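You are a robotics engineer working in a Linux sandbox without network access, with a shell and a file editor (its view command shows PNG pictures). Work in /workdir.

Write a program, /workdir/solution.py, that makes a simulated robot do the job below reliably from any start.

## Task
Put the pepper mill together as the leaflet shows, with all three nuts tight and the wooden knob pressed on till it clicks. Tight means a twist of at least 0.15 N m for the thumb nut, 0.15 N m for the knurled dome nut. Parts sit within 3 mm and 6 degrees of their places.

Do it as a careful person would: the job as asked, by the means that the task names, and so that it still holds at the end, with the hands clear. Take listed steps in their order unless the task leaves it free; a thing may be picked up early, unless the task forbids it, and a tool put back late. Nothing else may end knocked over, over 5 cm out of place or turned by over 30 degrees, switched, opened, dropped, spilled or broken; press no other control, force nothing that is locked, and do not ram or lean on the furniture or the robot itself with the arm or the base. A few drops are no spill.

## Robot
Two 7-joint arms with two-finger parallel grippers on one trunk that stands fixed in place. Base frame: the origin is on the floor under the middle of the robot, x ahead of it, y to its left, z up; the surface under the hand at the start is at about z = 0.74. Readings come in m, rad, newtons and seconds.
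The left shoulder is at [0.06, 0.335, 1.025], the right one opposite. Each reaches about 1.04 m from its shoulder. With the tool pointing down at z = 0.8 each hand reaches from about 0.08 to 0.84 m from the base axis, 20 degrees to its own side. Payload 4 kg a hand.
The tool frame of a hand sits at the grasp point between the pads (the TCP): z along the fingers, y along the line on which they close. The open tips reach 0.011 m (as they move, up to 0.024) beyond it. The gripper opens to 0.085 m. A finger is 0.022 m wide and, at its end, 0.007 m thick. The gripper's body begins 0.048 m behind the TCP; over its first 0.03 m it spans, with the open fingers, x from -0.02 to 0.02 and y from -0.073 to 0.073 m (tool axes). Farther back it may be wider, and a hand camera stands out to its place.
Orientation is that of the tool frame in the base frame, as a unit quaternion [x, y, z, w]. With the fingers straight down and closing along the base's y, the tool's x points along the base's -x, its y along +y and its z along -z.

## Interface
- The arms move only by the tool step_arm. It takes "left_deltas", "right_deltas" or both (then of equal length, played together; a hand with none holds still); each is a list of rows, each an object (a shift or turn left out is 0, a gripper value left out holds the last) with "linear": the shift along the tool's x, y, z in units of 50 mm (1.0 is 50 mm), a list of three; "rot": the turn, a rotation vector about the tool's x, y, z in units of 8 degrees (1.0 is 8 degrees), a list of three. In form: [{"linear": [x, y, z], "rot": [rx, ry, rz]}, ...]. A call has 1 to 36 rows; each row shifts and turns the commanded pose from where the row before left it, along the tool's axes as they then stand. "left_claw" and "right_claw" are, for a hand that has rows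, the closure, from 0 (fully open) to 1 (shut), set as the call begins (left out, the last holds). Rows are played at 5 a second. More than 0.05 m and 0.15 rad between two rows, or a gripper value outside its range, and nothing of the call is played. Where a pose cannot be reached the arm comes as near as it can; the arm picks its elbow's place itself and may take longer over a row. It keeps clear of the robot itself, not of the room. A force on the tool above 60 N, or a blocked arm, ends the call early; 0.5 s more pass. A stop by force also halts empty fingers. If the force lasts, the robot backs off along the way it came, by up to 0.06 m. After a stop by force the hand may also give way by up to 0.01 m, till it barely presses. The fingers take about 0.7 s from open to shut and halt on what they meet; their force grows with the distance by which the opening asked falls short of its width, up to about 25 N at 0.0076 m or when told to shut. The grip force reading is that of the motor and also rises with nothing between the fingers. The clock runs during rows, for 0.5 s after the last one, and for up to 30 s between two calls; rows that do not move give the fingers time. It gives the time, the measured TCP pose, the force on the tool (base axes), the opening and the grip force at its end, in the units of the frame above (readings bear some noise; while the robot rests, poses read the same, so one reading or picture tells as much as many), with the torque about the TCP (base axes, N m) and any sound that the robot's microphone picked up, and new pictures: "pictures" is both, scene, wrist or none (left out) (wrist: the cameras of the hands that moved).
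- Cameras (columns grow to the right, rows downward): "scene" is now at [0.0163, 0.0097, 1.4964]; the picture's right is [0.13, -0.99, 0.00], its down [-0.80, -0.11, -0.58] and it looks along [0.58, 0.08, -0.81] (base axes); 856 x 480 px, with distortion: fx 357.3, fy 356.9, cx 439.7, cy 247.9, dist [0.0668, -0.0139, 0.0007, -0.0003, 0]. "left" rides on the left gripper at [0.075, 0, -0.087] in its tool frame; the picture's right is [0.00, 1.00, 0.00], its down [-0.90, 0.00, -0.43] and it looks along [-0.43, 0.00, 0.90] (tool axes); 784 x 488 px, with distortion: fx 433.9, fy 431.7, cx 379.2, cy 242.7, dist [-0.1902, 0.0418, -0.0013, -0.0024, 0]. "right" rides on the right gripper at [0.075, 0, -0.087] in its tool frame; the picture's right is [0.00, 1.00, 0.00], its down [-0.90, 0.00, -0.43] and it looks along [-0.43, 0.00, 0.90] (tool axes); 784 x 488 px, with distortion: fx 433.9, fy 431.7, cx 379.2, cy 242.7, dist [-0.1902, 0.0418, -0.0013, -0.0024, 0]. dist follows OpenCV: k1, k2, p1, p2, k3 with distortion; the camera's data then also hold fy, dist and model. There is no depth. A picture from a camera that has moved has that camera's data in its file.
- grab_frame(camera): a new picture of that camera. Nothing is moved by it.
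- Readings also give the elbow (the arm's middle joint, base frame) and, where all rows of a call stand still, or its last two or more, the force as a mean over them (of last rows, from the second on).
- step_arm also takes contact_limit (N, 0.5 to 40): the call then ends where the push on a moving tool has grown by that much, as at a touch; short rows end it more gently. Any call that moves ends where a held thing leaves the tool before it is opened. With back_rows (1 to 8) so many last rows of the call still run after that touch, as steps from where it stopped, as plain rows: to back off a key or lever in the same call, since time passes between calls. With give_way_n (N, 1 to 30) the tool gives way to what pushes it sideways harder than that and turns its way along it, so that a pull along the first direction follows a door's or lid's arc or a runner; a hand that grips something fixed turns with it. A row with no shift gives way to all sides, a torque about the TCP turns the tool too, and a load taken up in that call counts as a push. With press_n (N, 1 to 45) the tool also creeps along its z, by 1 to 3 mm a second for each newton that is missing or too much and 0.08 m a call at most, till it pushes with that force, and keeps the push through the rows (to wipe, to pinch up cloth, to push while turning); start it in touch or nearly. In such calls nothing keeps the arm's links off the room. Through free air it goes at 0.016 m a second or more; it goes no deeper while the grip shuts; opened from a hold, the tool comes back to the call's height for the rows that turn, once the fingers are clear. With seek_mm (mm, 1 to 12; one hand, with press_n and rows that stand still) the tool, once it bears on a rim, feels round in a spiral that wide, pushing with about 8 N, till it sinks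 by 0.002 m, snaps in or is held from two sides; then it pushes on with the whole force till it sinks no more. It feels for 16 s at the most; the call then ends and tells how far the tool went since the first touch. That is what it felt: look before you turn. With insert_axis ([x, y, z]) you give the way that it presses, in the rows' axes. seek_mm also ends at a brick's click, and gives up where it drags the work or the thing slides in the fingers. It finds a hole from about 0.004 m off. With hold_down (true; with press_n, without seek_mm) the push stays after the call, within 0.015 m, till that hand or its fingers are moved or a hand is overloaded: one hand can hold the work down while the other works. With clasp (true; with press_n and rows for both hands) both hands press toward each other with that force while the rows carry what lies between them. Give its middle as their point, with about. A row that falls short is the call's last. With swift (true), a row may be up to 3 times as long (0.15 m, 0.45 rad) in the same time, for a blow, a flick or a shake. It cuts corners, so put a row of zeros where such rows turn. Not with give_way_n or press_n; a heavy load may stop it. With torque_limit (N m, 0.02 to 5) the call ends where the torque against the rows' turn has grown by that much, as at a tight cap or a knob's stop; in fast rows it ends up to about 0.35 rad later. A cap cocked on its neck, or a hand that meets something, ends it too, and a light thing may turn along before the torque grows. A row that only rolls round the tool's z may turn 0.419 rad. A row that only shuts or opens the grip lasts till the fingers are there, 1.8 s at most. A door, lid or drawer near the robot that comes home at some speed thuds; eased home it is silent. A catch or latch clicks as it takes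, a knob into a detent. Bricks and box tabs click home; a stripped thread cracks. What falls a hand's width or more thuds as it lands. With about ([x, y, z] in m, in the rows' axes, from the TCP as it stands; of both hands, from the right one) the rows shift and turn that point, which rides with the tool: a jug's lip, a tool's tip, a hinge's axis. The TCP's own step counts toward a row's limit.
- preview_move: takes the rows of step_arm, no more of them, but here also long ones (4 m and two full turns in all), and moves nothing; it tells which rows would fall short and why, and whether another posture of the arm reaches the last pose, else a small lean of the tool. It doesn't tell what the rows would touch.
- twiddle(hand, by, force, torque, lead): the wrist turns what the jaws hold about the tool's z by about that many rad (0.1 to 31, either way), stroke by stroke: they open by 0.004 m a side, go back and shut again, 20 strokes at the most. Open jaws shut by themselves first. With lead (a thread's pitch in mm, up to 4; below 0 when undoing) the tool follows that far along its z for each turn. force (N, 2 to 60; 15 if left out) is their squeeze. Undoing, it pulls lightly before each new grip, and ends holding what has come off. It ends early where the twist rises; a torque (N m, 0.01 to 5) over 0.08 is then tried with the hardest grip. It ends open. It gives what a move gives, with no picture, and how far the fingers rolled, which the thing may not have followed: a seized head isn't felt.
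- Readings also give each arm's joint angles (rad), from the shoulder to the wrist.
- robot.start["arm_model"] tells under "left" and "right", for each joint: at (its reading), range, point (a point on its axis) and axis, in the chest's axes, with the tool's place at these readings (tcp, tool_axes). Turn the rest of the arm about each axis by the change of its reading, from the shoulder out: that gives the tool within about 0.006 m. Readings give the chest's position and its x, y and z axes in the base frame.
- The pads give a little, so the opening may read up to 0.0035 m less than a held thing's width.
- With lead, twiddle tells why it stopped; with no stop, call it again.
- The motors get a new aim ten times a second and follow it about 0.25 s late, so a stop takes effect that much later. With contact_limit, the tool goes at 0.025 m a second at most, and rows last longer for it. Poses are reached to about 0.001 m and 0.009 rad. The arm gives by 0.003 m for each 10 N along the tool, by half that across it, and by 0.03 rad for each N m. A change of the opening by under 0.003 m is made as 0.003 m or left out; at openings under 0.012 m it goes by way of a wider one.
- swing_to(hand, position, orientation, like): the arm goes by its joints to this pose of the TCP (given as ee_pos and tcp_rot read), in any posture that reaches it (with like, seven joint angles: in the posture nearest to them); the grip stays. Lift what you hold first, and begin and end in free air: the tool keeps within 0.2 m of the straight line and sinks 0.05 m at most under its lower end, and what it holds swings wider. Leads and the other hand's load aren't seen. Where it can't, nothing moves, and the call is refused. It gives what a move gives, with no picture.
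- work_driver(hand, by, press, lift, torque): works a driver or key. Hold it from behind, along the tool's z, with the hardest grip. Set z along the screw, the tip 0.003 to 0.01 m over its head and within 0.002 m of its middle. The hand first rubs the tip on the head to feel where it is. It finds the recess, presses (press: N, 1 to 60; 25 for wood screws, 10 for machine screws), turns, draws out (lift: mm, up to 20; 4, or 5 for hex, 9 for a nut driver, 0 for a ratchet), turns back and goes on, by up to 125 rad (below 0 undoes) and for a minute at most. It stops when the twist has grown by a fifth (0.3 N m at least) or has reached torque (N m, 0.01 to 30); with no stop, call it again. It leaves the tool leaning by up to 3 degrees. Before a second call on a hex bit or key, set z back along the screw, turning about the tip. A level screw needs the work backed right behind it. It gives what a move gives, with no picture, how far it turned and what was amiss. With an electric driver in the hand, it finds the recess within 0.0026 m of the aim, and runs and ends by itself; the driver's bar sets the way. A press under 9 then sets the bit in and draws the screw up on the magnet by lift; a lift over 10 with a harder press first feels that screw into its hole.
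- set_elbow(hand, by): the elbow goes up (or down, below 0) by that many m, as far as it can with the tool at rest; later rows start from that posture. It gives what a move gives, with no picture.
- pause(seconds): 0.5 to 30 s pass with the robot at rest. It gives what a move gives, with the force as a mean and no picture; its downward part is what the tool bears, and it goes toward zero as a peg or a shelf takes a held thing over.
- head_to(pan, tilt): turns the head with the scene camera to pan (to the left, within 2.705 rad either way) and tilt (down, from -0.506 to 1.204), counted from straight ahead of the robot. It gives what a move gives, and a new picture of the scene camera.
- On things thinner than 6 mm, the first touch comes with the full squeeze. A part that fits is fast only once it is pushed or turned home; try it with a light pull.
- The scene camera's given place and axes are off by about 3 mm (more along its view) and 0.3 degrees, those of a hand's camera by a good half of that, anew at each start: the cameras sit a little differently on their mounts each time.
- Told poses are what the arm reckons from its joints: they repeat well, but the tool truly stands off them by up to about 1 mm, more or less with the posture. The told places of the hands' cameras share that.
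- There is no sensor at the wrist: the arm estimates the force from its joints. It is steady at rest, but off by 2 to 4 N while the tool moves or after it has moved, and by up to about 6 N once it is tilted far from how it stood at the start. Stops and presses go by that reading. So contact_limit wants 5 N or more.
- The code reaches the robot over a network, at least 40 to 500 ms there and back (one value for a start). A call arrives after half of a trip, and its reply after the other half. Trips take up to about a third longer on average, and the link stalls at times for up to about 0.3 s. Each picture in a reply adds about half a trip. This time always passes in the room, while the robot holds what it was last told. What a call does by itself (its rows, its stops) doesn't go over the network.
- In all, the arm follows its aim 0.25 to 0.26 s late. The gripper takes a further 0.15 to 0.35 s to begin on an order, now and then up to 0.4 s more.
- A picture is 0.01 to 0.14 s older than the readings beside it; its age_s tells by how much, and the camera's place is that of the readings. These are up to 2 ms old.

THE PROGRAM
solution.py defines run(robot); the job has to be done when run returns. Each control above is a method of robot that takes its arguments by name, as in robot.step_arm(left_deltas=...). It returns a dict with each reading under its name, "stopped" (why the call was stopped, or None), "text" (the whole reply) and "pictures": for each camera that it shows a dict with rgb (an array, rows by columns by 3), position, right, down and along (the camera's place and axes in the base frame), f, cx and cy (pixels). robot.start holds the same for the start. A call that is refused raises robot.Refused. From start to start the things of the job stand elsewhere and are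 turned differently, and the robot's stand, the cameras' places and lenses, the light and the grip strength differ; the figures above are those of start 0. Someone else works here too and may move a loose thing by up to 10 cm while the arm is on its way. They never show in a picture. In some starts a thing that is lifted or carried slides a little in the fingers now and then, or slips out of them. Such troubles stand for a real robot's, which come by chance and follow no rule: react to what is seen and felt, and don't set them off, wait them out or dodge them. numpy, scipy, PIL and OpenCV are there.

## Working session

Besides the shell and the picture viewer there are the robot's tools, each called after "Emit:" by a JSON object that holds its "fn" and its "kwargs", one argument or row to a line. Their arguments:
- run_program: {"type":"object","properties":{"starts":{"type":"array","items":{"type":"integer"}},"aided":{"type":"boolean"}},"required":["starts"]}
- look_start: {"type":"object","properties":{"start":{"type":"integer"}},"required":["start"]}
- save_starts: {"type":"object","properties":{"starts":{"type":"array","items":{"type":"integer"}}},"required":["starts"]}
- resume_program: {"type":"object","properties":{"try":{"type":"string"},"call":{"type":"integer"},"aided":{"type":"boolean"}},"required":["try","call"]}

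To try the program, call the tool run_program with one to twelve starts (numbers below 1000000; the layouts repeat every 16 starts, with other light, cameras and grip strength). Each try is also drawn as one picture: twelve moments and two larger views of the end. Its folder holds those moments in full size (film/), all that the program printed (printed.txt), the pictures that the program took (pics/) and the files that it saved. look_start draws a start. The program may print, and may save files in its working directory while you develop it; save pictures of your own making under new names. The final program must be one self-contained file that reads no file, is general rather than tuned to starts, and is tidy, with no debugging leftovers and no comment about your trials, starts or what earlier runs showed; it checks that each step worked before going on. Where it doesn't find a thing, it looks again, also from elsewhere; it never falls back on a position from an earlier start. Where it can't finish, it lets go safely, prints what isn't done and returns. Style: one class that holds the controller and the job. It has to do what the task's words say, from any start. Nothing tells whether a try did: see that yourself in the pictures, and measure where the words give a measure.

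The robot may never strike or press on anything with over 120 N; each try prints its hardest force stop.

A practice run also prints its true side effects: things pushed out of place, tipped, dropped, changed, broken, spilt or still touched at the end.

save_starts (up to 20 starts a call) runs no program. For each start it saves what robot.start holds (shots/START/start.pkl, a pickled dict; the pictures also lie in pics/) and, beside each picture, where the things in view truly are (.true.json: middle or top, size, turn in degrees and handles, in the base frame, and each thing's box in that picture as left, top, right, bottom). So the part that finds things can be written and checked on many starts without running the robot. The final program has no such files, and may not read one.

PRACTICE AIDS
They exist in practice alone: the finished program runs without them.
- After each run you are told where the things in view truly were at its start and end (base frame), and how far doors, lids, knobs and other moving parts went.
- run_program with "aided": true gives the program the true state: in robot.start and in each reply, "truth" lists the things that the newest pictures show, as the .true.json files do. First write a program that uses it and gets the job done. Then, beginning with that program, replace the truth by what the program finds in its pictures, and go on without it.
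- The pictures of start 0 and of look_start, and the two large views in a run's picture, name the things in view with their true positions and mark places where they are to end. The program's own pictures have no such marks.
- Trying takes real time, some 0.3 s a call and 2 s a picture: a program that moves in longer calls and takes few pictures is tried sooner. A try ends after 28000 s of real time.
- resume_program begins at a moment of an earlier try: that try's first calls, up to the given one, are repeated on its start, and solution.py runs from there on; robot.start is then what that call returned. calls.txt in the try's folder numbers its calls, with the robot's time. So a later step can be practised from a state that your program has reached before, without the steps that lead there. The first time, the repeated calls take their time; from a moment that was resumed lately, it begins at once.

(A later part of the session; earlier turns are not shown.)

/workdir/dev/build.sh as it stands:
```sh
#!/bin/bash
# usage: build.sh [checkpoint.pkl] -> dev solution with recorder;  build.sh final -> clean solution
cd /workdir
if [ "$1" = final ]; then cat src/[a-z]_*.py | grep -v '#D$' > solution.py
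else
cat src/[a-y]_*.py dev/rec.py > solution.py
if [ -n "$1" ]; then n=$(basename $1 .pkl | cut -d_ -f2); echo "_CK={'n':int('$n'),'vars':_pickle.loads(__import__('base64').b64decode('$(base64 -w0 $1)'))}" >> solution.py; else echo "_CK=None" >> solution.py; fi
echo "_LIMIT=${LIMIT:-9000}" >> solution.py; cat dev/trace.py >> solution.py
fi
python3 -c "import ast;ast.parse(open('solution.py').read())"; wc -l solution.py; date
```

```bash
cd /workdir; cat src/k_control.py src/l_find.py
```

```text
# ---------------------------------------------------------------- the controller and the job

OPEN = 85.0
PARKED = {hand: placed(pointing_down(-70 * SIDE[hand]), (350, 500 * SIDE[hand], 1040)) for hand in HANDS}
FIELD = (620, 50), (360, 580)
RIVALS = {"nut": "bush", "bush": "nut"}
ATTEMPTS = 8


def best(entries):
    """Of (merit, ...) tuples, the one with the highest merit."""
    return max(entries, key=lambda entry: entry[0])


class MillBuilder:
    """Drives both arms and puts the pepper mill together. A step that fails raises RuntimeError."""

    def __init__(self, robot):
        self.robot = robot
        self.state = dict(robot.start)
        self.aim = {hand: self.tool(hand) for hand in HANDS}
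        chest = np.array(robot.start["chest position"]) * 1000
        self.shoulder = {hand: chest + np.array(robot.start["arm_model"][hand]["point"][1]) * 1000 for hand in HANDS}
        self.mount = {hand: np.eye(4) for hand in HANDS}  # how each camera truly sits
        self.tint = {}  # the table's hue in each camera
        self.surveys = 0
        self.case = None
        self.case_lost = False
        self.watcher = None  # the watching camera's last pose, as told and as measured
        self.fixtures = []  # (kind, pose) of what stays on the table
        self.clutter = np.zeros((0, 3))
        self.loose = []  # the parts that lie about, each with its kind and pose
        self.refuted = []  # sightings that a close look did not bear out
        self.held = None
        self.fitted = {}  # for each step's part, its pose in the case's frame
        self.clicked = False
        self.attempt = 0

    # ------------------------------------------------------------ readings

    def note(self, reply):
        self.state.update(reply)
        self.clicked |= any(sound in str(reply.get("heard")) for sound in ("click", "snap"))
        return reply

    def tool(self, hand):
        return pose(np.array(self.state[hand + "_ee_pos"]) * 1000,
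                    Rotation.from_quat(self.state[hand + "_tcp_rot"]).as_matrix())

    def gap(self, hand):
        return self.state[hand + "_finger_gap"] * 1000

    def holds(self, hand, width):
        return max(1.2, width - 4.5) < self.gap(hand) < width + 3.5 and self.state[hand + "_gripper_force"] > 6

    def free_hands(self):
        return [hand for hand in HANDS if not self.held or self.held.hand != hand]

    def look(self, hand, screens=()):
        """A new view from the hand's camera, in which the grippers and the screens hide things."""
        view = make_view(self.note(self.robot.grab_frame(camera=hand))["pictures"][hand], self.mount[hand])
        view.screens = [*((gripper(self.gap(each)), self.tool(each)) for each in HANDS), *screens]
        view.tool = self.tool(hand)
        view.n = self.robot.n  #D
        if hand in self.tint:
            balance(view, self.tint[hand])
        return view

    def calibrate(self, hand, views):
        """Finds how the hand's camera truly sits, from the finger pads in its pictures, and its tint."""
        pads, told = pad_edges(self.gap(hand)), inverse(views[0].tool) @ views[0].told
        own = [SimpleNamespace(**{**vars(view), "T": told, "screens": []}) for view in views]
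        sideways = grid((5, 5, 0), 0.2) @ told[:3, :3].T
        trials = [(sweep(own, pads, pose(depth * told[:3, 2]), sideways, 1, most=200), depth)
                  for depth in np.arange(-4, 4.1, 0.8)]
        _, scores, depth = best((scores.max(), scores, depth) for scores, depth in trials)
        tool = refine(own, pads, pose(depth * told[:3, 2] + sideways[scores.argmax()]),
                      (2, 2, 2, 0.15, 0.15, 0.15), (2, 1.5, 1.5))
        self.mount[hand] = inverse(told) @ inverse(tool) @ told
        tones = np.concatenate([table_tones(view) for view in views])
        self.tint[hand] = np.median(tones[tones[:, 1] > np.percentile(tones[:, 1], 45)], 0)[:2]
        self.say("calibrate", hand, support(own, pads, tool), self.mount[hand][:3, 3], self.tint[hand])  #D
        for view in views:
            view.T = view.told @ self.mount[hand]
            balance(view, self.tint[hand])

    # ------------------------------------------------------------ what stands where

    def mill(self):
        """The case and what is fitted to it, as (kind, pose) pairs."""
        if self.case is None:
            return []
        return [("case", self.case), *((STEPS[name].kind, self.case @ T) for name, T in self.fitted.items())]

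    def screens(self, mill=True):
        """The tall things, as (shape, pose) pairs."""
        tall = [(kind, T) for kind, T in self.fixtures if kind in ("leaflet", "holder")]
        return [(SHAPES[kind], T) for kind, T in tall + (self.mill() if mill else [])]

    def ground(self, without=None, extra=()):
        """The terrain of all known things but one, and of the extra sets of points."""
        things = [*self.fixtures, *self.mill(), *((part.kind, part.T) for part in self.loose if part is not without)]
        return terrain(np.concatenate([self.clutter, *extra, *(carry(T, SHAPES[kind].skin[:, 0]) for kind, T in things)]))

    def vacant(self, kind, T, parts):
        """Whether a thing of this kind can lie at T, given the parts that are known."""
        taken = [(other, P) for other, P in self.fixtures if other not in ("leaflet", "board")]
        taken += [("case", self.case), *((part.kind, part.T) for part in parts)]
        return not any(overlap(kind, T, *other) for other in taken)

    # ------------------------------------------------------------ moving

    def effort(self, hand, poses):
        """A cost for each pose: nothing where it is easy for the arm, and large where it is out of reach."""
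        stretch, bend, roll = posture(hand, self.shoulder[hand], poses)
        strain = np.max([0 * bend, (stretch - 670) / 52, (330 - stretch) / 60, (bend - 100) / 13, (35 - bend) / 20,
                         (abs(roll - 180) - 135) / 29], 0)
        return 2 * strain ** 2 + 100 * (strain > 0.92)

    def path(self, hand, goals, pace=48.0, turn_pace=8.5):
        """Poses a row apart through the goals; the hand rolls the way its wrist allows."""
        T, poses = self.aim[hand], []
        roll = 180 - np.degrees(self.state[hand + "_joint angles"][6])
        for goal in goals:
            (lean0, yaw0), (lean1, yaw1) = lean_and_yaw(T), lean_and_yaw(goal)
            short, ways = wrapped(yaw1 - yaw0), []
            far = abs(short) > 12 or norm(goal[:2, 3] - T[:2, 3]) > 100 or norm(lean1 - lean0) > 20
            for spin in (short, short - np.copysign(360, short))[:1 + far]:
                count = 1 + int(max(norm(goal[:3, 3] - T[:3, 3]) / pace, (abs(spin) + norm(lean1 - lean0)) / turn_pace))
                way = [placed(turn(lean0 + t * (lean1 - lean0)) @ pointing_down(yaw0 + t * spin),
                              T[:3, 3] + t * (goal[:3, 3] - T[:3, 3])) for t in np.arange(1, count + 1) / count]
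                end = np.unwrap([roll, *posture(hand, self.shoulder[hand], way)[2]], period=360)[-1]
                ways.append((-abs(end - 180), end, way))
            _, roll, way = best(ways)
            poses += way
            T = goal
        return poses

    def play(self, paths, openings=None, **options):
        """Runs the hands along their paths; returns the last reply."""
        length = max(map(len, paths.values()))
        for first in range(0, length, 36):
            orders, aims = {}, dict(self.aim)
            for hand, poses in paths.items():
                rows = orders[hand + "_deltas"] = []
                for i in range(first, min(length, first + 36)):
                    goal = poses[i] if i < len(poses) else aims[hand]
                    delta, aims[hand] = inverse(aims[hand]) @ goal, goal
                    rows.append({"linear": (delta[:3, 3] / 50).tolist(), "rot": (turn_vector(delta) / 8).tolist()})
                if openings and hand in openings:
                    orders[hand + "_claw"] = float(np.clip(1 - openings[hand] / OPEN, 0, 1))
            reply = self.note(self.robot.step_arm(**orders, **options))
            for hand in paths:
                self.aim[hand] = aims[hand] if not reply["stopped"] and self.is_at(hand, aims[hand]) else self.tool(hand)
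            if reply["stopped"]:
                break
        return reply

    def is_at(self, hand, T, slack=1.0):
        miss = inverse(T) @ self.tool(hand)
        return norm(miss[:3, 3]) < 5 * slack and norm(turn_vector(miss)) < 2.5 * slack

    def go(self, hand, *goals, pace=15.0, **options):
        return self.play({hand: self.path(hand, goals, pace)}, **options)

    def set_fingers(self, hand, opening):
        self.play({hand: [self.aim[hand]]}, {hand: opening})

    def steer(self, hand, goal, pace=5.0, limit=6.0):
        """Feels its way to the goal, aiming off by what the arm now misses its aim by."""
        aim, tool = self.aim[hand], self.tool(hand)
        goal = placed(aim @ inverse(tool) @ goal, goal[:3, 3] + np.clip(aim[:3, 3] - tool[:3, 3], -2, 2))
        return self.play({hand: self.path(hand, [goal], pace, 2.0)}, contact_limit=limit)

    def route(self, hand, goal, opening, ground):
        """A path on the straight way to the goal that rises over all things; a load is carried low and slowly."""
        body, loaded = gripper_points(round(opening)), hand not in self.free_hands()
        pace = 32 if loaded else 48
        way = np.array([self.aim[hand], *self.path(hand, [goal], 0.85 * pace)])
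        heights = way[:, 2, 3].copy()
        if loaded:
            s = SHAPES[self.held.part.kind]
            load = carry(self.held.T, s.skin[::9, 0])
            body = np.r_[body, np.c_[load, np.full(len(load), 3 + s.middle[2] / 2)]]
            heights[1:-1] = heights.min()
        needs = way[:, 2, 3] + intrusion(ground, body, way)[:, -1] + 16
        runs = np.linalg.norm(way[:, :2, 3] - way[0, :2, 3], axis=1)
        way[:, 2, 3] = arched(np.maximum(heights, needs), runs)
        return self.path(hand, [way[0], *way, way[-1], goal], pace)

    def travel(self, goals, openings=None, exact=True):
        """Takes the hands through free air to their goals."""
        ground = self.ground()
        widths = {hand: self.gap(hand) for hand in HANDS} | (openings or {})
        for _ in range(2):
            goals = {hand: goal for hand, goal in goals.items()
                     if not self.is_at(hand, goal) or abs(widths[hand] - self.gap(hand)) > 4}
            if not goals:
                return
            reply = self.play({hand: self.route(hand, goal, widths[hand], ground) for hand, goal in goals.items()},
                              openings)
            if reply["stopped"]:
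                raise RuntimeError(reply["stopped"])
            if not exact:
                return
        if not all(self.is_at(hand, goal, 2.0) for hand, goal in goals.items()):
            raise RuntimeError("an arm fell short of its goal")

    def park(self, *hands):
        self.travel({hand: PARKED[hand] for hand in hands}, exact=False)

    def bring(self, hand, goal, opening=None):
        """Takes one hand to its goal, with the other out of its way."""
        self.park(OTHER[hand])
        self.travel({hand: goal}, None if opening is None else {hand: opening})

    def let_go(self, hand, width, distance=40):
        """Opens the fingers round what they hold and draws them off it."""
        self.set_fingers(hand, width + SPARE)
        self.go(hand, moved(self.aim[hand], distance * way_out(self.aim[hand])), pace=10)

    # ------------------------------------------------------------ finding the parts

    def overview(self):
        """Views of the whole table from both hands; each time from a little elsewhere."""
        sway = 45 * heading(135 * self.surveys) * bool(self.surveys)
        self.surveys += 1
        views = {hand: [] for hand in HANDS}
        for x, tilt, order in ((400, 10, HANDS), (600, 18, HANDS[::-1]), (780, 32, HANDS)):
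            for inner in order:
                targets = {hand: sway + (x, 45 + SIDE[hand] * (140 if hand == inner else 380), TABLE) for hand in HANDS}
                goals = {hand: eye_pose(target, 370, bearing(target - self.shoulder[hand]) + 35 * SIDE[hand], tilt)
                         for hand, target in targets.items()}
                self.travel(goals, {hand: OPEN for hand in self.free_hands()}, exact=False)
                for hand in HANDS:
                    views[hand].append(self.look(hand))
        for hand in HANDS:
            if hand not in self.tint:
                self.calibrate(hand, views[hand])
        return views["left"] + views["right"]

    def chart(self, field):
        """Finds the leaflet, the two boards and what is fixed on them."""
        boards = [levelled(T, TABLE) for _, T in search(field, "board", 2, 1)]
        corners = [(k, T) for k, board in enumerate(boards) for T in spun("board", board)]
        _, shaft, k, board = best((*upright_shaft(field.views, T @ HOLDER_PLACE), k, T) for k, T in corners)
        bridge = search(field, "bridge", 2, 2)[0][1][:3, 3]
        ribbed = min(spun("board", boards[1 - k]), key=lambda T: norm(carry(T, 90 * Y) - bridge))
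        self.fixtures = [("leaflet", search(field, "leaflet", 1, 2)[0][1]), ("board", board), ("board", ribbed),
                         ("holder", levelled(shaft, BOARD)), ("peg", board @ PEG_PLACE),
                         *(("rib", ribbed @ place) for place in RIB_PLACES)]

    def survey(self):
        """Looks over the whole table for the case and for all parts that are still loose."""
        views = self.overview()
        field = evidence(views, *FIELD)
        if self.case is None:
            score, case = search(field, "case", 2, 2)[0]
            self.say("survey case", score, case[:3, 3], bearing(case[:3, 0]))  #D
            if score < 0.2:
                raise RuntimeError("the case was not found")
            self.case = levelled(case, TABLE)
            self.chart(field)
        for view in views:
            view.screens += self.screens()
        field = evidence(views, *FIELD)
        wanted = [step.kind for name, step in STEPS.items() if name not in self.fitted]
        sightings = [(score, kind, T) for kind in dict.fromkeys(wanted)
                     for score, T in search(field, kind, 3 + 2 * (kind in ("nut", "bush", "dome", "cone")), 3)]
        if "shaft" in wanted:
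            score, T = upright_shaft(views, dict(self.fixtures)["holder"])
            sightings.append((1.5 * score, "shaft", T))
        self.loose = []
        for score, kind, T in sorted(sightings, key=lambda sighting: -sighting[0]):
            refuted = any(part.kind == kind and overlap(kind, T, kind, part.T) for part in self.refuted)
            if kind in wanted and score > 0.1 and self.vacant(kind, T, self.loose):
                if not refuted or self.surveys % 3 == 0:
                    wanted.remove(kind)
                    self.loose.append(SimpleNamespace(kind=kind, T=T))
                    self.say("survey", kind, score, self.where(kind, T))  #D
        self.clutter = clutter(field, [*self.mill(), *((part.kind, part.T) for part in self.loose)])

    def study(self, target, distance, screens):
        """Two views of the target from different sides, by whichever free hand sees it best."""
        ground, probes, choices = self.ground(), target + grid((14, 14, 0), 14), []
        options = np.array(list(product((0, 50, 110), range(0, 360, 20), (12, 28, 42))))
        poses = np.array([eye_pose(target, distance + farther, yaw, tilt) for farther, yaw, tilt in options])
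        eyes = np.array([carry(T, CAMERA) for T in poses])
        costs = options[:, 0] / 60 + abs(options[:, 2] - 28) / 40
        costs += 100 * (intrusion(ground, gripper_points(OPEN), poses)[:, -1] > -10)
        costs += [6 * hidden(screens, probes, eye) for eye in eyes]
        sights = unit(eyes - target)
        alike = np.maximum(0, 38 - np.degrees(np.arccos(np.clip(sights @ sights.T, -1, 1)))) / 6
        for hand in self.free_hands():
            single = costs + self.effort(hand, poses) + abs(target[1] - self.shoulder[hand][1]) / 1000
            rolls = posture(hand, self.shoulder[hand], poses)[2]
            start = abs(rolls - 180 + np.degrees(self.state[hand + "_joint angles"][6]))
            pairs = single[:, None] + single + alike + (start[:, None] + abs(rolls[:, None] - rolls)) / 400
            choices.append((-pairs.min(), hand, np.unravel_index(pairs.argmin(), pairs.shape)))
        _, hand, pair = best(choices)
        self.park(OTHER[hand])
        views = []
        for k in pair:
            self.travel({hand: poses[k]}, {hand: OPEN}, exact=False)
            views.append(self.look(hand, screens))
        return views

    def match(self, views, part):
        """The part's pose in close views, where it was or within reach of there; None if it is not seen."""
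        kind, others = part.kind, [other for other in self.loose if other is not part]
        field = evidence(views, carry(part.T, SHAPES[kind].middle), (130, 130))
        score, T = settled(views, kind, part.T)
        sightings = [(score * (1.5 if kind == "shaft" else 1.1), T)]
        sightings += [(score, T) for score, T in search(field, kind, 3, 3) if self.vacant(kind, T, others)]
        self.say("match", kind, *(f"{score:.2f} {self.where(kind, T)} |" for score, T in sightings[:3]))  #D
        for score, T in sorted(sightings, key=lambda sighting: -sighting[0]):
            rival = settled(views, RIVALS[kind], T)[0] if kind in RIVALS else 0
            self.say("rival", rival) if rival else None  #D
            if score > max(0.25, rival):
                return T
        return None

    def inspect(self, part):
        """Looks at the part closely, following it if it has been moved; returns the views if it is found."""
        s, farther = SHAPES[part.kind], 0
        for _ in range(4):
            middle = carry(part.T, s.middle)
            views = self.study(middle, 170 + 0.55 * np.ptp(s.skin[:, 0], axis=0).max() + farther, self.screens())
            T = self.match(views, part)
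            if T is None and farther:
                break
            if T is not None:
                part.T = max(T, resting(part.kind, T, TABLE), key=lambda P: P[2, 3])
                if not farther and norm(carry(T, s.middle) - middle) < 35:
                    self.recheck(views, [other for other in self.loose if other is not part], middle)
                    return views
            farther = 130 if T is None else 0
        return None

    def recheck(self, views, parts, centre):
        """Improves the poses of those parts that lie near the centre of close views."""
        for part in parts:
            if norm(carry(part.T, SHAPES[part.kind].middle) - centre) < 110 and part.kind != "shaft":
                score, T = settled(views, part.kind, part.T)
                if score > 0.4:
                    part.T = T

    def find(self, kind):
        """A loose part of this kind, and close views of it."""
        for looked in range(3):
            if looked:
                self.survey()
            for part in [part for part in self.loose if part.kind == kind]:
                views = self.inspect(part)
                if views:
                    return part, views
                self.refuted.append(part)
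                self.forget(part)
        raise RuntimeError(f"the {kind} was not found")

    def forget(self, part):
        self.loose = [other for other in self.loose if other is not part]

    def find_case(self):
        """Looks for the case round where it stood, if need be again from farther off."""
        middle, mill = carry(self.case, 70 * Z), mill_shape(tuple(self.fitted))
        for distance in (330, 400):
            views = self.study(middle, distance + 10 * self.attempt, self.screens(mill=False))
            starts = [self.case, *(T for _, T in search(evidence(views, middle, (150, 150)), "case", 2, 2))]
            fits = [refine(views, mill, T, (5, 5, 2, 0.05, 0.05, 8), WIDE) for T in starts]
            score, T = best((support(views, mill, T), T) for T in fits)
            self.say("find case", score, T[:3, 3] - self.case[:3, 3])  #D
            if score > 0.33:
                self.case, self.case_lost = levelled(T, TABLE), False
                return
        raise RuntimeError("the case was not found")

    # ------------------------------------------------------------ picking up and setting down

    def handiness(self, hand, poses):
        """A cost for tool poses at the mill: the other hand's camera should see in between the fingers."""
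        return 0.6 * (poses[:, :3, 1] @ self.case[:3, 0]) ** 2 + 0.12 * (1 - SIDE[hand] * poses[:, 1, 0])

    def plan(self, part, goals, stroke):
        """The easiest way to take the part to one of the goals and to move it by the stroke from there."""
        kind, ground = part.kind, self.ground(part)
        starts = spun(kind, part.T)
        if kind in REVERSIBLE:
            starts = np.r_[starts, spun(kind, flipped(kind, part.T))]

        def costs(poses, offset, body):
            both = np.array([poses, poses])
            both[1, :, :3, 3] += offset
            lean = np.degrees(np.arccos(np.clip(-poses[:, 2, 2], -1, 1)))
            cost = np.array([self.effort(hand, both).max(0) for hand in HANDS]) + (lean / 55) ** 2 + 100 * (lean > 95)
            possible = cost.min(0) < 40
            if possible.any():
                cost[:, possible] += crowding(ground, body, poses[possible])
            return cost

        choice = SimpleNamespace(cost=20.0, hand=None)
        for grip in grips(kind):
            if grip.cost >= choice.cost:
                break
            body, ends = fingers(grip.pinch.width), goals @ grip.squared
            here = costs(starts @ grip.T, 40 * Z, body)
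            if grip.cost + here.min() >= choice.cost:
                continue
            there = costs(ends, stroke, body) + [self.handiness(hand, ends) for hand in HANDS]
            for hand, first, second in zip(HANDS, here, there):
                total = grip.cost + first.min() + second.min() + abs(part.T[1, 3] - self.shoulder[hand][1]) / 1500
                if total < choice.cost:
                    choice = SimpleNamespace(cost=total, hand=hand, grip=grip.T, pinch=grip.pinch,
                                             start=starts[first.argmin()], goal=goals[second.argmin()])
        self.say("plan", kind, choice.hand, choice.cost, *([self.told(choice.start @ choice.grip), "grip", choice.grip[:3, 3], "goal", self.told(choice.goal @ choice.grip)] if choice.hand else []))  #D
        return choice if choice.hand else None

    def sight(self, part, views):
        """Improves the part's pose with one more view, which has to show it."""
        s = SHAPES[part.kind]
        spin = 2 if part.kind in PERIOD else 0.01
        before = part.T  #D
        part.T = refine(views, s, part.T, (2, 2, 1.5, 1, 1, spin), (6, 4, 2.5, 1.5))
        self.say("sight", part.kind, part.T[:3, 3] - before[:3, 3], *(support([view], s, part.T) for view in views))  #D
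        if support(views[-1:], s, part.T) < 0.15:
            raise RuntimeError(f"the {part.kind} is no longer where it was")

    def take(self, part, views, choice):
        """Picks the part up as planned."""
        hand, width, part.T = choice.hand, choice.pinch.width, choice.start

        def above(rise):
            return moved(part.T @ choice.grip, rise * way_out(part.T @ choice.grip))

        self.bring(hand, above(55), width + SPARE)
        views = [*views, self.look(hand, self.screens())]
        self.sight(part, views)
        for rise in (14, 0):
            stopped = self.steer(hand, above(rise), limit=8)["stopped"]
            if stopped and not self.is_at(hand, above(rise), 0.6):
                self.steer(hand, above(rise), limit=8)
                if not self.is_at(hand, above(rise), 0.6):
                    raise RuntimeError(f"the fingers met something on their way to the {part.kind}")
        self.sight(part, [views[-1], self.look(hand, self.screens())])
        T = squeezed(choice.pinch, inverse(self.tool(hand)) @ part.T)
        self.set_fingers(hand, 0)
        self.say("gripped", part.kind, self.gap(hand), T[:3, 3], inverse(choice.grip)[:3, 3])  #D
        if not self.holds(hand, width):
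            self.let_go(hand, max(width, self.gap(hand)))
            raise RuntimeError(f"the fingers did not get the {part.kind}")
        self.forget(part)
        self.held = SimpleNamespace(hand=hand, part=part, pinch=choice.pinch, T=T, spin=np.eye(4), setbacks=0)
        self.go(hand, moved(self.aim[hand], 40 * Z), pace=10)
        self.check_grip()

    def check_grip(self):
        if not self.holds(self.held.hand, self.held.pinch.width):
            raise RuntimeError(f"the {self.held.part.kind} slipped out of the fingers")

    def set_down(self, T):
        """Sets the held part down on the table at T."""
        hand, part = self.held.hand, self.held.part
        goal = T @ inverse(self.held.T)
        self.bring(hand, moved(goal, 45 * Z))
        for rise, pace in ((34, 5), (4, 4), (-6, 1.5)):
            self.steer(hand, moved(goal, rise * Z), pace)
        self.release()
        self.loose.append(part)

    def release(self):
        """Lets go of the held part where it is now."""
        held, self.held = self.held, None
        held.part.T = self.tool(held.hand) @ held.T
        self.let_go(held.hand, held.pinch.width)

    def free_spots(self, part):
        """The nearest few places on the bare table, out of the drawer's way, with room for part and fingers."""
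        need = np.ptp(SHAPES[part.kind].skin[:, 0], axis=0).max() / 2 + 35
        room = TILE * cv2.distanceTransform(np.uint8(self.ground(part)[..., 0] <= TABLE), cv2.DIST_L2, 3)
        spots = grid((160, 400, 0), 40) + (480, 40, TABLE)
        spots = spots[(room[tiles(spots)] > need) & ~in_lane(self.case, spots, need)]
        remoteness = np.linalg.norm(spots - part.T[:3, 3], axis=1) + abs(spots[:, 0] - 480)
        return spots[np.argsort(remoteness)[:4]]

    def relay(self, part, views):
        """Moves the part to a free spot: upright if a grip allows that, else on its side, else as it lies."""
        kind, spots = part.kind, self.free_spots(part)
        if not len(spots):
            raise RuntimeError(f"there is no room to set the {kind} down")
        for tilt in (*PUT_DOWN.get(kind, (0,)), angle(part.T[:3, 2], Z)):
            lying = resting(kind, turn(Y * tilt) @ pose(-SHAPES[kind].middle), 4)
            yaws = range(90, 271, 30) if tilt > 30 else range(0, 360, 30)
            goals = np.array([pose(spot) @ turn(Z * yaw) @ lying for spot in spots for yaw in yaws])
            choice = self.plan(part, goals, 45 * Z)
            if choice:
                self.take(part, views, choice)
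                self.set_down(choice.goal)
                return
        raise RuntimeError(f"no grip on the {kind} is within reach")
```

```bash
cd /workdir; cat src/m_job.py src/z_run.py
```

```text
    # ------------------------------------------------------------ fitting the parts

    def watch(self, hand, spot, beside):
        """Brings the hand's camera to see a spot of the mill, clear of the other hand at the poses beside.

        It looks past the posts and slantwise to the other hand's fingers, from elsewhere at each attempt.
        """
        gap, target = self.gap(OTHER[hand]), carry(self.case, (*spot[:2], np.clip(spot[2] + 40, 0, 135)))
        ground = self.ground(extra=[carry(T, gripper_points(round(gap + SPARE))[:, :3]) + 50 * Z for T in beside])
        screens = [*self.screens(mill=False), (gripper(gap), beside[0])]
        probes = carry(self.case, spot + grid((8, 8, 4), 4))
        options = np.array(list(product((240, 280, 330), range(-80, 81, 10), (48, 62, 72))))
        yaws = options[:, 1] - 90 * SIDE[hand]
        poses = np.array([eye_pose(target, distance, yaw, tilt) for (distance, _, tilt), yaw in zip(options, yaws)])
        sights = np.array([heading(yaw) for yaw in yaws])
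        costs = self.effort(hand, poses) + abs(options - (240, 0, 62)) @ (1 / 100, 1 / 400, 1 / 40)
        costs += 100 * (intrusion(ground, gripper_points(OPEN), poses)[:, -1] > 0)
        costs += 6 * np.maximum(0, 0.5 - abs(sights @ self.case[:3, 1]))
        costs += 3 * abs(abs(sights @ beside[0][:3, 1]) - (0.65, 0.45, 0.8)[self.attempt % 3])
        costs += [4 * hidden(screens, probes, carry(T, CAMERA)) for T in poses]
        self.say("watch", hand, options[costs.argmin()], costs.min(), abs(sights[costs.argmin()] @ np.c_[self.case[:3, 1], beside[0][:3, 1]]))  #D
        self.travel({hand: poses[costs.argmin()]}, {hand: OPEN}, exact=False)
        self.watcher = None

    def gauge(self, hand, name):
        """Measures with both cameras where the case stands and how the step's part sits, held or fitted.

        Returns the part's pose in the case's frame.
        """
        own, watcher = (self.look(each, self.screens(mill=False)) for each in (hand, OTHER[hand]))
        case, tool, held = levelled(self.case, TABLE), self.tool(hand), self.held
        fresh = self.watcher is None or not np.allclose(self.watcher[0], watcher.told, atol=0.5)
        if not fresh:
            watcher.T = self.watcher[1] @ inverse(self.watcher[0]) @ watcher.told
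        guides = ("crank", "shaft") if held and SHAFT_TIP in STEPS[name].ledges else ("crank",)
        names = [other for other in self.fitted if other in guides or other == name]
        if "shaft" in guides:
            self.fitted["shaft"] = in_bearing(self.fitted["shaft"])
        things = [(mill_shape(tuple(other for other in self.fitted if other not in names)), case, shift(z=50), "case")]
        for other in names:
            things.append((SHAPES[STEPS[other].kind], case @ self.fitted[other], shift(y=50 * (other == "drawer")),
                           other if other in FREEDOMS else "resting"))
        if held:
            self.check_grip()
            T = squeezed(held.pinch, held.T)
            things.append((SHAPES[held.part.kind], tool @ T, inverse(T) @ shift(z=18), "taken" if fresh else "held"))
            own.ignored = things[0][0] if name == "drawer" else None
        poses, supports = gauged(own, watcher, things, fresh)
        self.trace_gauge(name, [own, watcher], things, poses, supports, names)  #D
        self.case_lost = supports[0] < 0.3
        if self.case_lost:
            raise RuntimeError("the case is no longer where it was")
        if supports[-1 if held else 1 + names.index(name)] < 0.22:
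            raise RuntimeError(f"the {name} is not where it should be")
        self.case, self.watcher = poses[0], (watcher.told, watcher.T)
        self.fitted.update({other: inverse(self.case) @ T for other, T in zip(names, poses[1:])})
        if held:
            held.T = inverse(tool) @ poses[-1]
            return self.carried()
        return self.fitted[name]

    def carried(self):
        """The held part's pose in the case's frame."""
        return inverse(self.case) @ self.tool(self.held.hand) @ self.held.T @ inverse(self.held.spin)

    def carrying(self, T):
        """The tool's pose that has the held part at the pose T in the case's frame."""
        return self.case @ T @ self.held.spin @ inverse(self.held.T)

    def track(self, name, z, ledge=None):
        """The part's pose in the case's frame at the height z on its way over a ledge."""
        seat = STEPS[name].seat
        if name == "knob":
            crank = self.fitted["crank"]
            return crank @ shift(CRANK_ARM, 0, z - STEPS["crank"].seat[2, 3])
        if ledge not in ON_SHAFT:
            return placed(seat, (*seat[:2, 3], z))
        shaft = self.fitted["shaft"]
        yaw = wrapped(bearing(shaft[:3, 0]), 90) if name == "crank" else 0
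        return shift(*carry(shaft, Z * (ledge - shaft[2, 3]))[:2], z) @ turn(Z * yaw)

    def entry(self, name):
        """The pose in the case's frame from which the part is brought to its seat."""
        if name == "drawer":
            return DRAWER_OUT
        top = PIN_TOP if "crank" in self.fitted else SHAFT_TIP if "shaft" in self.fitted else POST_TOP
        return placed(STEPS[name].seat, (*STEPS[name].seat[:2, 3], top + 14))

    def sits(self, name, T):
        """Whether the pose in the case's frame is on the part's track, and far enough along it."""
        step = STEPS[name]
        if name == "drawer":
            return abs(T[0, 3]) < 12 and DRAWER_OUT[1, 3] + 25 < T[1, 3] < 0 and angle(T[:3, 1], Y) < 16
        aside = norm(T[:2, 3] - self.track(name, T[2, 3])[:2, 3])
        return aside < 4.5 and step.seat[2, 3] - 6 < T[2, 3] < step.deep and angle(T[:3, 2], Z) < 14

    def fetch(self, name):
        """Takes the step's part in a grip that suits its seat, by way of the table where there is none."""
        kind = STEPS[name].kind
        ends = (DRAWER_OUT, DRAWER_HALF_IN) if name == "drawer" else (STEPS[name].seat, self.entry(name))
        for _ in range(4):
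            part, views = self.find(kind)
            if self.sits(name, inverse(self.case) @ part.T):
                self.forget(part)
                self.fitted[name] = inverse(self.case) @ part.T
                return
            goal, other_end = self.case @ ends
            choice = self.plan(part, spun(kind, goal), (other_end - goal)[:3, 3])
            if choice:
                self.take(part, views, choice)
                self.held.spin = inverse(goal) @ choice.goal
                return
            self.relay(part, views)
        raise RuntimeError(f"no grip on the {name} suits its seat")

    def clear_lane(self):
        """Moves aside the parts that lie in the drawer's way."""
        def in_the_way(part):
            return in_lane(self.case, carry(part.T, SHAPES[part.kind].skin[:, 0]), 12).any()

        for part in [part for part in self.loose if part.kind != "drawer" and in_the_way(part)]:
            views = self.inspect(part)
            if views and in_the_way(part):
                self.relay(part, views)

    def slide_in(self):
        """Slides the held drawer half way in; where it shoves the case along, it is tried a little aside."""
        hand, probes, stops = self.held.hand, list(DRAWER_PROBES), list(DRAWER_STOPS)

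        def slide(y, pace, rise=0):
            x, z = probes[0]
            self.steer(hand, self.carrying(shift(x, y, DRAWER_OUT[2, 3] + z + rise)), pace, 7)

        slide(DRAWER_OUT[1, 3], 5, 2)
        y = self.gauge(hand, "drawer")[1, 3]
        while stops:
            for goal in (y, y + 1.5, stops[0]):
                slide(goal, 3)
            y = self.gauge(hand, "drawer")[1, 3]
            if y > stops[0] - 2.5:
                stops.pop(0)
            elif y > DRAWER_STOPS[1] - 2.5:
                return
            else:
                y -= 6
                probes.pop(0)
                if not probes:
                    raise RuntimeError("the drawer did not go in")

    def pass_ledge(self, name, ledge):
        """Lowers the held part past a ledge; where it catches, it is lifted and tried a little aside."""
        hand, step = self.held.hand, STEPS[name]
        probes = PROBES[:8] + TWISTS if (name, ledge) == ("crank", SQUARE_TOP) else PROBES
        for tries, (x, y, yaw) in enumerate(probes):
            def lower(z, pace, aside=shift(x, y) @ turn(Z * yaw)):
                return self.steer(hand, self.carrying(self.track(name, z, ledge) @ aside), pace)

            if tries or ledge not in (SQUARE_TOP, SQUARE_FOOT):
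                lower(ledge + 6.5, 5)
                if tries < 2 or tries % 3 == 0:
                    self.gauge(hand, name)
                lower(ledge + 4.5, 3)
            lower(ledge + 2.2, 3)
            lower(ledge - 5.5, 1.2)
            self.check_grip()
            z = self.carried()[2, 3]
            self.say("ledge", name, ledge, "try", tries, self.carried()[:3, 3], self.track(name, z, ledge)[:2, 3])  #D
            if z < ledge - 2.3:
                if yaw:
                    self.fitted["shaft"] = self.fitted["shaft"] @ turn(Z * yaw)
                return
            if z > ledge + 6 and tries:
                break
        raise RuntimeError(f"the {step.kind} caught on its way down")

    def lower(self, name):
        """Lowers the held part until it bears on its seat, or on the thread or pin above that."""
        hand, step = self.held.hand, STEPS[name]
        for ledge in step.ledges:
            self.pass_ledge(name, ledge)
        for _ in range(3):
            for z, pace in ((step.seat[2, 3] + 4, 3), (step.seat[2, 3] - 3, 1.2)):
                if self.carried()[2, 3] > z + 1:
                    here = self.carried()
                    self.steer(hand, self.carrying(placed(here, (*here[:2, 3], z))), pace)
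            self.check_grip()
            if self.sits(name, self.carried()) or self.sits(name, self.gauge(hand, name)):
                return
        raise RuntimeError(f"the {name} did not come down to its seat")

    def swing_crank(self, hand, yaw):
        """Turns the crank, by what the hand holds of it, from this yaw to the case's right."""
        if abs(yaw) > 0.7:
            arc = np.linspace(0, -yaw, 2 + int(abs(yaw) / 3))[1:]
            self.play({hand: [about(self.case, turn(Z * a)) @ self.aim[hand] for a in arc]}, contact_limit=10)
            self.fitted.update({name: turn(Z * -yaw) @ T for name, T in self.fitted.items() if name in MOVING})

    def press(self, hand, depth):
        """Presses the knob down by the depth, harder each time, until it clicks."""
        home = moved(self.tool(hand), -depth * Z)
        for force in (20, 28, 38):
            if not self.clicked:
                self.go(hand, moved(home, -Z * (1.5 + force / 3)), pace=0.8, contact_limit=force)
                self.say("press", force, (self.tool(hand) - home)[:3, 3], self.clicked)  #D

    def fit(self, name):
        """Brings the held part to its seat, lets go of it and checks that it stays there."""
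        hand, step, part = self.held.hand, STEPS[name], self.held.part
        entry, self.clicked = self.entry(name), False
        self.bring(hand, self.carrying(moved(entry, 30 * Z * (name == "drawer"))))
        if name == "drawer":
            target, stations = (0, -68, 28), (DRAWER_OUT, DRAWER_HALF_IN)
        else:
            target = (*step.seat[:2, 3], step.ledges[0] + 4)
            stations = (placed(entry, (*target[:2], target[2] + 4)), entry, step.seat)
        self.watch(OTHER[hand], target, [self.carrying(T) for T in stations])
        self.gauge(hand, name)
        try:
            if name == "drawer":
                self.slide_in()
            else:
                self.lower(name)
        except RuntimeError:
            back = (entry - self.carried())[:3, 3] * (Y if name == "drawer" else Z)
            self.go(hand, moved(self.aim[hand], self.case[:3, :3] @ back), pace=6)
            raise
        if name == "crank":
            self.swing_crank(hand, bearing(self.carried()[:3, 0]))
        if name == "knob":
            self.swing_crank(hand, bearing(self.carried()[:3, 3]))
            self.press(hand, self.carried()[2, 3] - step.seat[2, 3])
        self.fitted[name] = self.carried()
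        self.fitted[name][2, 3] = max(self.fitted[name][2, 3], step.seat[2, 3])
        self.release()
        try:
            if not self.sits(name, self.gauge(hand, name)):
                raise RuntimeError(f"the {name} did not stay on its seat")
        except RuntimeError:
            part.T = self.case @ self.fitted.pop(name)
            self.loose.append(part)
            raise

    # ------------------------------------------------------------ pushing home and tightening

    def upright_over(self, point, hands=HANDS, yaws=range(0, 360, 15)):
        """The hand and the turn (in the case's frame) with which an upright tool stands best at a point of the mill."""
        turns = np.array([pointing_down(yaw) for yaw in yaws])
        poses = self.case @ pose(point) @ turns
        costs = np.array([self.effort(hand, poses) + self.handiness(hand, poses)
                          + abs(poses[0, 1, 3] - self.shoulder[hand][1]) / 1000 for hand in hands])
        row, column = np.unravel_index(costs.argmin(), costs.shape)
        return hands[row], turns[column]

    def push_drawer(self, name):
        """Pushes the drawer home by its knob, with the side of the shut fingers."""
        home = STEPS[name].seat[1, 3]
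        hand, R = self.upright_over((0, home - 60, 60), yaws=(90, 270))

        def before(y, rise=0):
            return self.case @ placed(R, (0, y - 30.5, 35 + rise))

        self.bring(hand, before(self.fitted[name][1, 3] - 10, 45), 0)
        self.watch(OTHER[hand], (0, -68, 28), [before(-115), before(home)])
        further = 0
        for _ in range(4):
            y = self.gauge(hand, name)[1, 3]
            if y > home - 2:
                self.go(hand, before(y - 12, 60))
                return
            further += home - y if y > home - 10 else 0
            self.steer(hand, before(y - 10))
            self.steer(hand, before(home - 8), limit=8)
            self.steer(hand, before(home + min(further, 5)), 2, 8)
            self.fitted[name] = placed(STEPS[name].seat, (0, carry(inverse(self.case), self.tool(hand)[:3, 3])[1] + 30.5, 8))
            self.go(hand, before(self.fitted[name][1, 3] - 14, 5))
        raise RuntimeError("the drawer did not go home")

    def hold_crank(self, hand, name):
        """Takes the crank by its pin and holds it level, so that the shaft cannot turn."""
        def pin(crank):
            return carry(self.case @ crank, (CRANK_ARM, 0, 22.5))

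        def grip(R):
            return placed(R, pin(self.fitted["crank"]) - (tip_reach(6) - 6) * R[:3, 2])

        options = np.array(list(product(range(135, 226, 15), (55, 65, 75))))
        poses = np.array([grip(self.case @ pointing_down(*option)) for option in options])
        costs = self.effort(hand, poses) + crowding(self.ground(), gripper_points(26), poses)
        R = poses[(costs + abs(options - (180, 65)) @ (1 / 100, 1 / 50)).argmin()]
        self.travel({hand: grip(R) @ shift(z=-45)}, {hand: 26})
        self.gauge(OTHER[hand], name)
        for back in (15, 0):
            self.steer(hand, grip(R) @ shift(z=-back), limit=8)
        self.set_fingers(hand, 0)
        self.say("pin", self.gap(hand), pin(STEPS["crank"].seat) - pin(self.fitted["crank"]))  #D
        if not self.holds(hand, 6):
            raise RuntimeError("the fingers did not get the crank's pin")
        self.steer(hand, moved(self.tool(hand), pin(STEPS["crank"].seat) - pin(self.fitted["crank"])), 2)
        self.fitted["crank"] = STEPS["crank"].seat

    def tighten(self, name):
        """Screws a nut down until a second try meets the torque at once, and checks that it is down."""
        step, dome = STEPS[name], name == "dome nut"
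        width = PINCHES[step.kind][0].width

        def grip(T, rise=0):
            return self.case @ placed(R, T[:3, 3] + Z * (3 + tip_reach(width) + rise))

        hand, R = self.upright_over(step.seat[:3, 3] + 45 * Z, HANDS[:1] if dome else HANDS)
        self.bring(hand, grip(self.fitted[name], 24), width + SPARE)
        if dome:
            self.hold_crank(OTHER[hand], name)
        else:
            beside = [grip(self.fitted[name], 24) @ turn(Z * a) for a in range(0, 360, 30)]
            self.watch(OTHER[hand], step.seat[:3, 3] + 16 * Z, beside + [moved(T, -30 * Z) for T in beside])
        T = self.gauge(hand, name)
        centre = pose(carry(T, 7 * Z) - 7 * Z)
        for rise in (12, 5, 0):
            self.steer(hand, grip(centre, rise), 4, 8)
        for _ in range(8):
            reply = self.note(self.robot.twiddle(hand=hand, by=31, force=15, torque=0.25, lead=1.0))
            self.aim[hand] = self.tool(hand)
            tight = "torque asked" in (reply["stopped"] or "") and abs(reply.get("fingers rolled", 0)) < 0.5
            if tight or "hold nothing" in reply["text"]:
                break
            low = grip(step.seat)[2, 3] - self.aim[hand][2, 3]
            if low > 0:
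                self.go(hand, moved(self.aim[hand], low * Z))
        self.fitted[name] = step.seat
        self.let_go(hand, width, 28)
        T = self.gauge(hand, name)
        if dome:
            self.set_fingers(OTHER[hand], 26)
            self.go(OTHER[hand], self.aim[OTHER[hand]] @ shift(z=-45))
        if not tight or T[2, 3] > step.seat[2, 3] + 2.2:
            raise RuntimeError(f"the {name} is not tight")

    def press_knob(self, name):
        """Presses on the knob's top with the shut fingers, unless it has clicked home already."""
        if self.clicked:
            return
        hand, R = self.upright_over(STEPS[name].seat[:3, 3] + 60 * Z)

        def over(rise):
            return self.case @ placed(R, carry(self.fitted[name], 34 * Z) + Z * (tip_reach(0) + rise))

        self.bring(hand, over(18), 0)
        self.watch(OTHER[hand], STEPS[name].seat[:3, 3] + 20 * Z, [over(18), over(-10)])
        depth = self.gauge(hand, name)[2, 3] - STEPS[name].seat[2, 3]
        for rise in (8, 2):
            self.steer(hand, over(rise))
        self.press(hand, depth + 2)
        self.go(hand, over(25))
        T = inverse(self.fitted["crank"]) @ self.gauge(hand, name)
        if not self.clicked and T[2, 3] > 9:
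            raise RuntimeError("the knob did not click")

    # ------------------------------------------------------------ the job

    def assemble(self, name):
        """Does one step of the leaflet, going on from wherever an earlier attempt has left it."""
        if self.case is None:
            self.survey()
        if name not in self.fitted and not self.held:
            if name == "drawer":
                self.clear_lane()
            self.fetch(name)
        if self.held:
            self.fit(name)
        finish = {"drawer": self.push_drawer, "nut": self.tighten, "dome": self.tighten, "knob": self.press_knob}
        if STEPS[name].kind in finish:
            finish[STEPS[name].kind](name)
        if name not in MOVING:
            self.fitted[name] = STEPS[name].seat

    def notice_loss(self):
        """Counts a part that has left the fingers among the loose ones again."""
        self.note(self.robot.pause(seconds=1))
        held = self.held
        if held and not self.holds(held.hand, held.pinch.width):
            held.part.T = resting(held.part.kind, self.tool(held.hand) @ held.T, TABLE)
            self.loose.append(held.part)
            self.held = None

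    def clear_hands(self):
        """Puts back what is held and takes both hands away from the work."""
        if self.held:
            self.set_down(self.held.part.T)
        for hand in HANDS:
            if self.tool(hand)[2, 3] < TABLE + 230:
                if self.gap(hand) > 2 and self.state[hand + "_gripper_force"] > 6:
                    self.set_fingers(hand, self.gap(hand) + SPARE)
                self.steer(hand, moved(self.aim[hand], 40 * way_out(self.aim[hand])), limit=15)
        self.park(*HANDS)

    def recover(self):
        """Gets ready for another attempt; a part that has failed thrice in one grip is taken anew."""
        self.notice_loss()
        if self.held:
            self.held.setbacks += 1
        if not self.held or self.held.setbacks >= 3:
            self.clear_hands()
        if self.case_lost:
            self.find_case()

    def persist(self, name):
        """Tries a step until it works or the attempts are used up; returns what went wrong last, or None."""
        trouble = None
        for attempt in range(ATTEMPTS):
            self.attempt = attempt
            try:
                if trouble:
                    self.recover()
                self.assemble(name)
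                return None
            except (RuntimeError, self.robot.Refused) as error:
                trouble = error
                self.trace_trouble(name, error)  #D
        return trouble

    def build(self):
        for index, name in enumerate(STEPS):
            if name in self.finished: continue  #D
            self.checkpoint(name)  #D
            trouble = self.persist(name)
            if trouble:
                print(f"Not done: {', '.join(list(STEPS)[index:])} ({trouble}).")
                break
            self.finished.append(name)  #D
        try:
            self.notice_loss()
            self.clear_hands()
        except (RuntimeError, self.robot.Refused) as error:
            print(f"The hands could not be taken clear ({error}).")


def run(robot):
    MillBuilder(robot).build()
```

```bash
cd /workdir; LIMIT=5400 dev/build.sh; cat dev/trace.py | head -80
```

```text
2189 solution.py
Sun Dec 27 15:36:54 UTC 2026
np.set_printoptions(precision=1,suppress=True,linewidth=200)
class _Over(Exception): pass
class Dev(MillBuilder):
    finished=None
    def say(s,*a): print('   #',*[f'{x:.2f}' if isinstance(x,float) else x for x in a],file=s.robot.log,flush=True)
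    def where(s,kind,T): return f"{carry(T,SHAPES[kind].middle)} T{angle(T[:3,2],Z):.0f} y{bearing(T[:3,0]):.0f}"
    def told(s,T):
        l,y=lean_and_yaw(T); return f"{T[:3,3]} lean {norm(l):.0f} yaw {y:.0f}"
    def checkpoint(s,tag):
        _pickle.dump({k:v for k,v in vars(s).items() if k not in('robot','state')},open(f'ck_{s.robot.n:03d}.pkl','wb')); s.say('CHECKPOINT',tag,s.robot.n,f'cpu {_time.process_time():.0f}')
        if _time.time()-s.robot.t0>_LIMIT: raise _Over
    def trace_trouble(s,name,e):
        s.say('TROUBLE',name,e); print(s.robot.n,'TROUBLE',name,str(e)[:150]); s.checkpoint('trouble')
    def trace_gauge(s,name,views,things,poses,supports,names):
        C=poses[0]; d=inverse(things[0][1])@C; out=[f'case {supports[0]:.2f} d{d[:3,3]} {bearing(d[:3,0]):.1f}']
        for n,th,T,u in zip(names+['HELD'],things[1:],poses[1:],supports[1:]):
            l=inverse(C)@T; out.append(f'| {n} {u:.2f} {l[:3,3]} lean{turn_vector(swing(Z,l[:3,2]))[:2]} y{bearing(l[:3,0]):.1f}'+(f' d{carry(inverse(th[1]@th[2]),carry(T,th[2][:3,3]))}' if n=='HELD' else ''))
        s.say('gauge',name,*out)
        _pickle.dump({'name':name,'names':names,'fitted':list(s.fitted),'held':s.held.part.kind if s.held else None,'ns':[v.n for v in views],'cams':[v.T for v in views],'mount':s.mount,'before':[t[1:] for t in things],'poses':poses,'screens':[(k,T) for k,T in s.fixtures if k in('leaflet','holder')]},open(f'g{s.robot.n:03d}.pkl','wb'))
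def run(robot):
    r=robot if type(robot).__name__=='Fake' else _Recorder(robot)
    if _CK:
        d=Dev.__new__(Dev); vars(d).update(_CK['vars']); d.robot=r; d.state=dict(robot.start); r.n=_CK['n']
    else: d=Dev(r); d.finished=[]
    try: d.build()
    except _Over: print('time limit')
    print('wall',round(_time.time()-r.t0),'cpu',round(_time.process_time()),'calls',r.n,'done',len(d.finished))
```

Emit:
{"fn": "run_program", "kwargs": {
  "starts": [1,2,3,4,5,6,7,9,10,11,13,15],
  "aided": true
}}

```text
start 1: the simulator could not run this start; take another

start 2: the simulator could not run this start; take another

start 3: the simulator could not run this start; take another

start 4: the program did not end by itself; ended at 18 s after 18 calls; force stops 0; side effects: none; picture: runs/013_start4/film.png
truly, at the start (base frame, m): pepper mill case middle [0.571, 0.066, 0.807], turned -89.0 degrees; mill drawer middle [0.474, 0.458, 0.765], turned 68.0 degrees; square outer burr middle [0.446, 0.332, 0.761], turned -167.0 degrees; mill shaft middle [0.662, 0.327, 0.803], turned -84.0 degrees; cone burr middle [0.614, 0.529, 0.769], turned 161.0 degrees; copper hopper middle [0.79, 0.418, 0.76], turned 35.0 degrees; mill bridge middle [0.687, -0.198, 0.76], turned -90.0 degrees; brass bush middle [0.742, -0.222, 0.748], turned 19.0 degrees; steel collar middle [0.575, -0.2, 0.752], turned -90.0 degrees; mill crank middle [0.635, -0.192, 0.769], turned -90.0 degrees; thumb nut middle [0.407, 0.187, 0.747], turned 170.0 degrees; thumb nut middle [0.619, -0.288, 0.755], turned 172.0 degrees; knurled dome nut middle [0.497, -0.3, 0.757], turned -125.0 degrees; wooden crank knob middle [0.691, -0.314, 0.765], turned 178.0 degrees;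 ribbed white board middle [0.595, -0.2, 0.75], turned -90.0 degrees; folded orange t-shirt middle [0.555, -0.474, 0.771], turned -89.0 degrees
truly, at the end (base frame, m): pepper mill case middle [0.571, 0.066, 0.807], turned -89.0 degrees; mill drawer middle [0.474, 0.458, 0.765], turned 68.0 degrees; square outer burr middle [0.446, 0.332, 0.761], turned -167.0 degrees; mill shaft middle [0.662, 0.327, 0.803], turned -84.0 degrees; cone burr middle [0.614, 0.529, 0.769], turned 161.0 degrees; copper hopper middle [0.79, 0.418, 0.76], turned 35.0 degrees; mill bridge middle [0.687, -0.198, 0.76], turned -90.0 degrees; brass bush middle [0.742, -0.222, 0.748], turned 19.0 degrees; steel collar middle [0.575, -0.2, 0.752], turned -90.0 degrees; mill crank middle [0.635, -0.192, 0.769], turned -90.0 degrees; thumb nut middle [0.407, 0.187, 0.747], turned 170.0 degrees; thumb nut middle [0.619, -0.288, 0.755], turned 172.0 degrees; knurled dome nut middle [0.497, -0.3, 0.757], turned -125.0 degrees; wooden crank knob middle [0.691, -0.314, 0.765], turned 178.0 degrees; mill leaflet middle [0.847, 0.076, 0.873], turned -93.0 degrees; large white board middle [0.568, 0.407, 0.759], turned -84.0 degrees

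start 5: the simulator could not run this start; take another

start 6: the simulator could not run this start; take another

start 7: the simulator could not run this start; take another

start 9: the simulator could not run this start; take another

start 10: the simulator could not run this start; take another

start 11: the simulator could not run this start; take another

start 13: the simulator could not run this start; take another

start 15: the simulator could not run this start; take another
```

```bash
cd /workdir; ls -d runs/013*; ls runs/013_start4 | head -30; cat runs/013_start4/printed.txt | tail; cat runs/013_start4/calls.txt | tail -5; free -m; df -h /workdir /tmp; du -sh runs /tmp 2>/dev/null; ps aux --sort=-rss | head -8
```

```text
runs/013_start1
runs/013_start10
runs/013_start11
runs/013_start13
runs/013_start15
runs/013_start2
runs/013_start3
runs/013_start4
runs/013_start5
runs/013_start6
runs/013_start7
runs/013_start9
calls.txt
ck_000.pkl
film
film.png
log.txt
pics
printed.txt
solution.py
v000l.pkl
v000r.pkl
v000s.pkl
v002l.pkl
v003r.pkl
v005l.pkl
v006r.pkl
v008l.pkl
v009r.pkl
v011l.pkl
v012r.pkl
v014l.pkl
v015r.pkl
v017l.pkl
v018r.pkl
14 14.9 s grab_frame
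15 15.1 s grab_frame
16 17.9 s step_arm
17 18.0 s grab_frame
18 18.2 s grab_frame
               total        used        free      shared  buff/cache   available
Mem:            3984         317        3722          13         136        3667
Swap:              0           0           0
Filesystem      Size  Used Avail Use% Mounted on
/dev/vda        252G  3.5G   78G   5% /
/dev/vda        252G  3.5G   78G   5% /
1.9G	runs
83M	/tmp
USER       PID %CPU %MEM    VSZ   RSS TTY      STAT START   TIME COMMAND
root         1  0.3  0.3  66568 14064 ?        S<Ll 09:42   1:27 /process_api --firecracker-init --addr 0.0.0.0:2024 --max-ws-buffer-size 32768 --block-local-connections --log-vsock-port 5002 --control-vsock-port 5001 --listen-vsock-port 2024 --tcp-readiness-only --auth-required
agent    16630  0.0  0.1   7112  4204 ?        R    15:51   0:00 ps aux --sort=-rss
agent      445  0.0  0.0   6356  3580 ?        Ss   09:42   0:00 bash /dev/fd/3
agent    16616  0.0  0.0   6356  3580 ?        S    15:51   0:00 bash /dev/fd/3
agent    16617  0.0  0.0   6096  3284 ?        S    15:51   0:00 bash /dev/fd/3
agent    16631  0.0  0.0   7696  3260 ?        S    15:51   0:00 head -8
```

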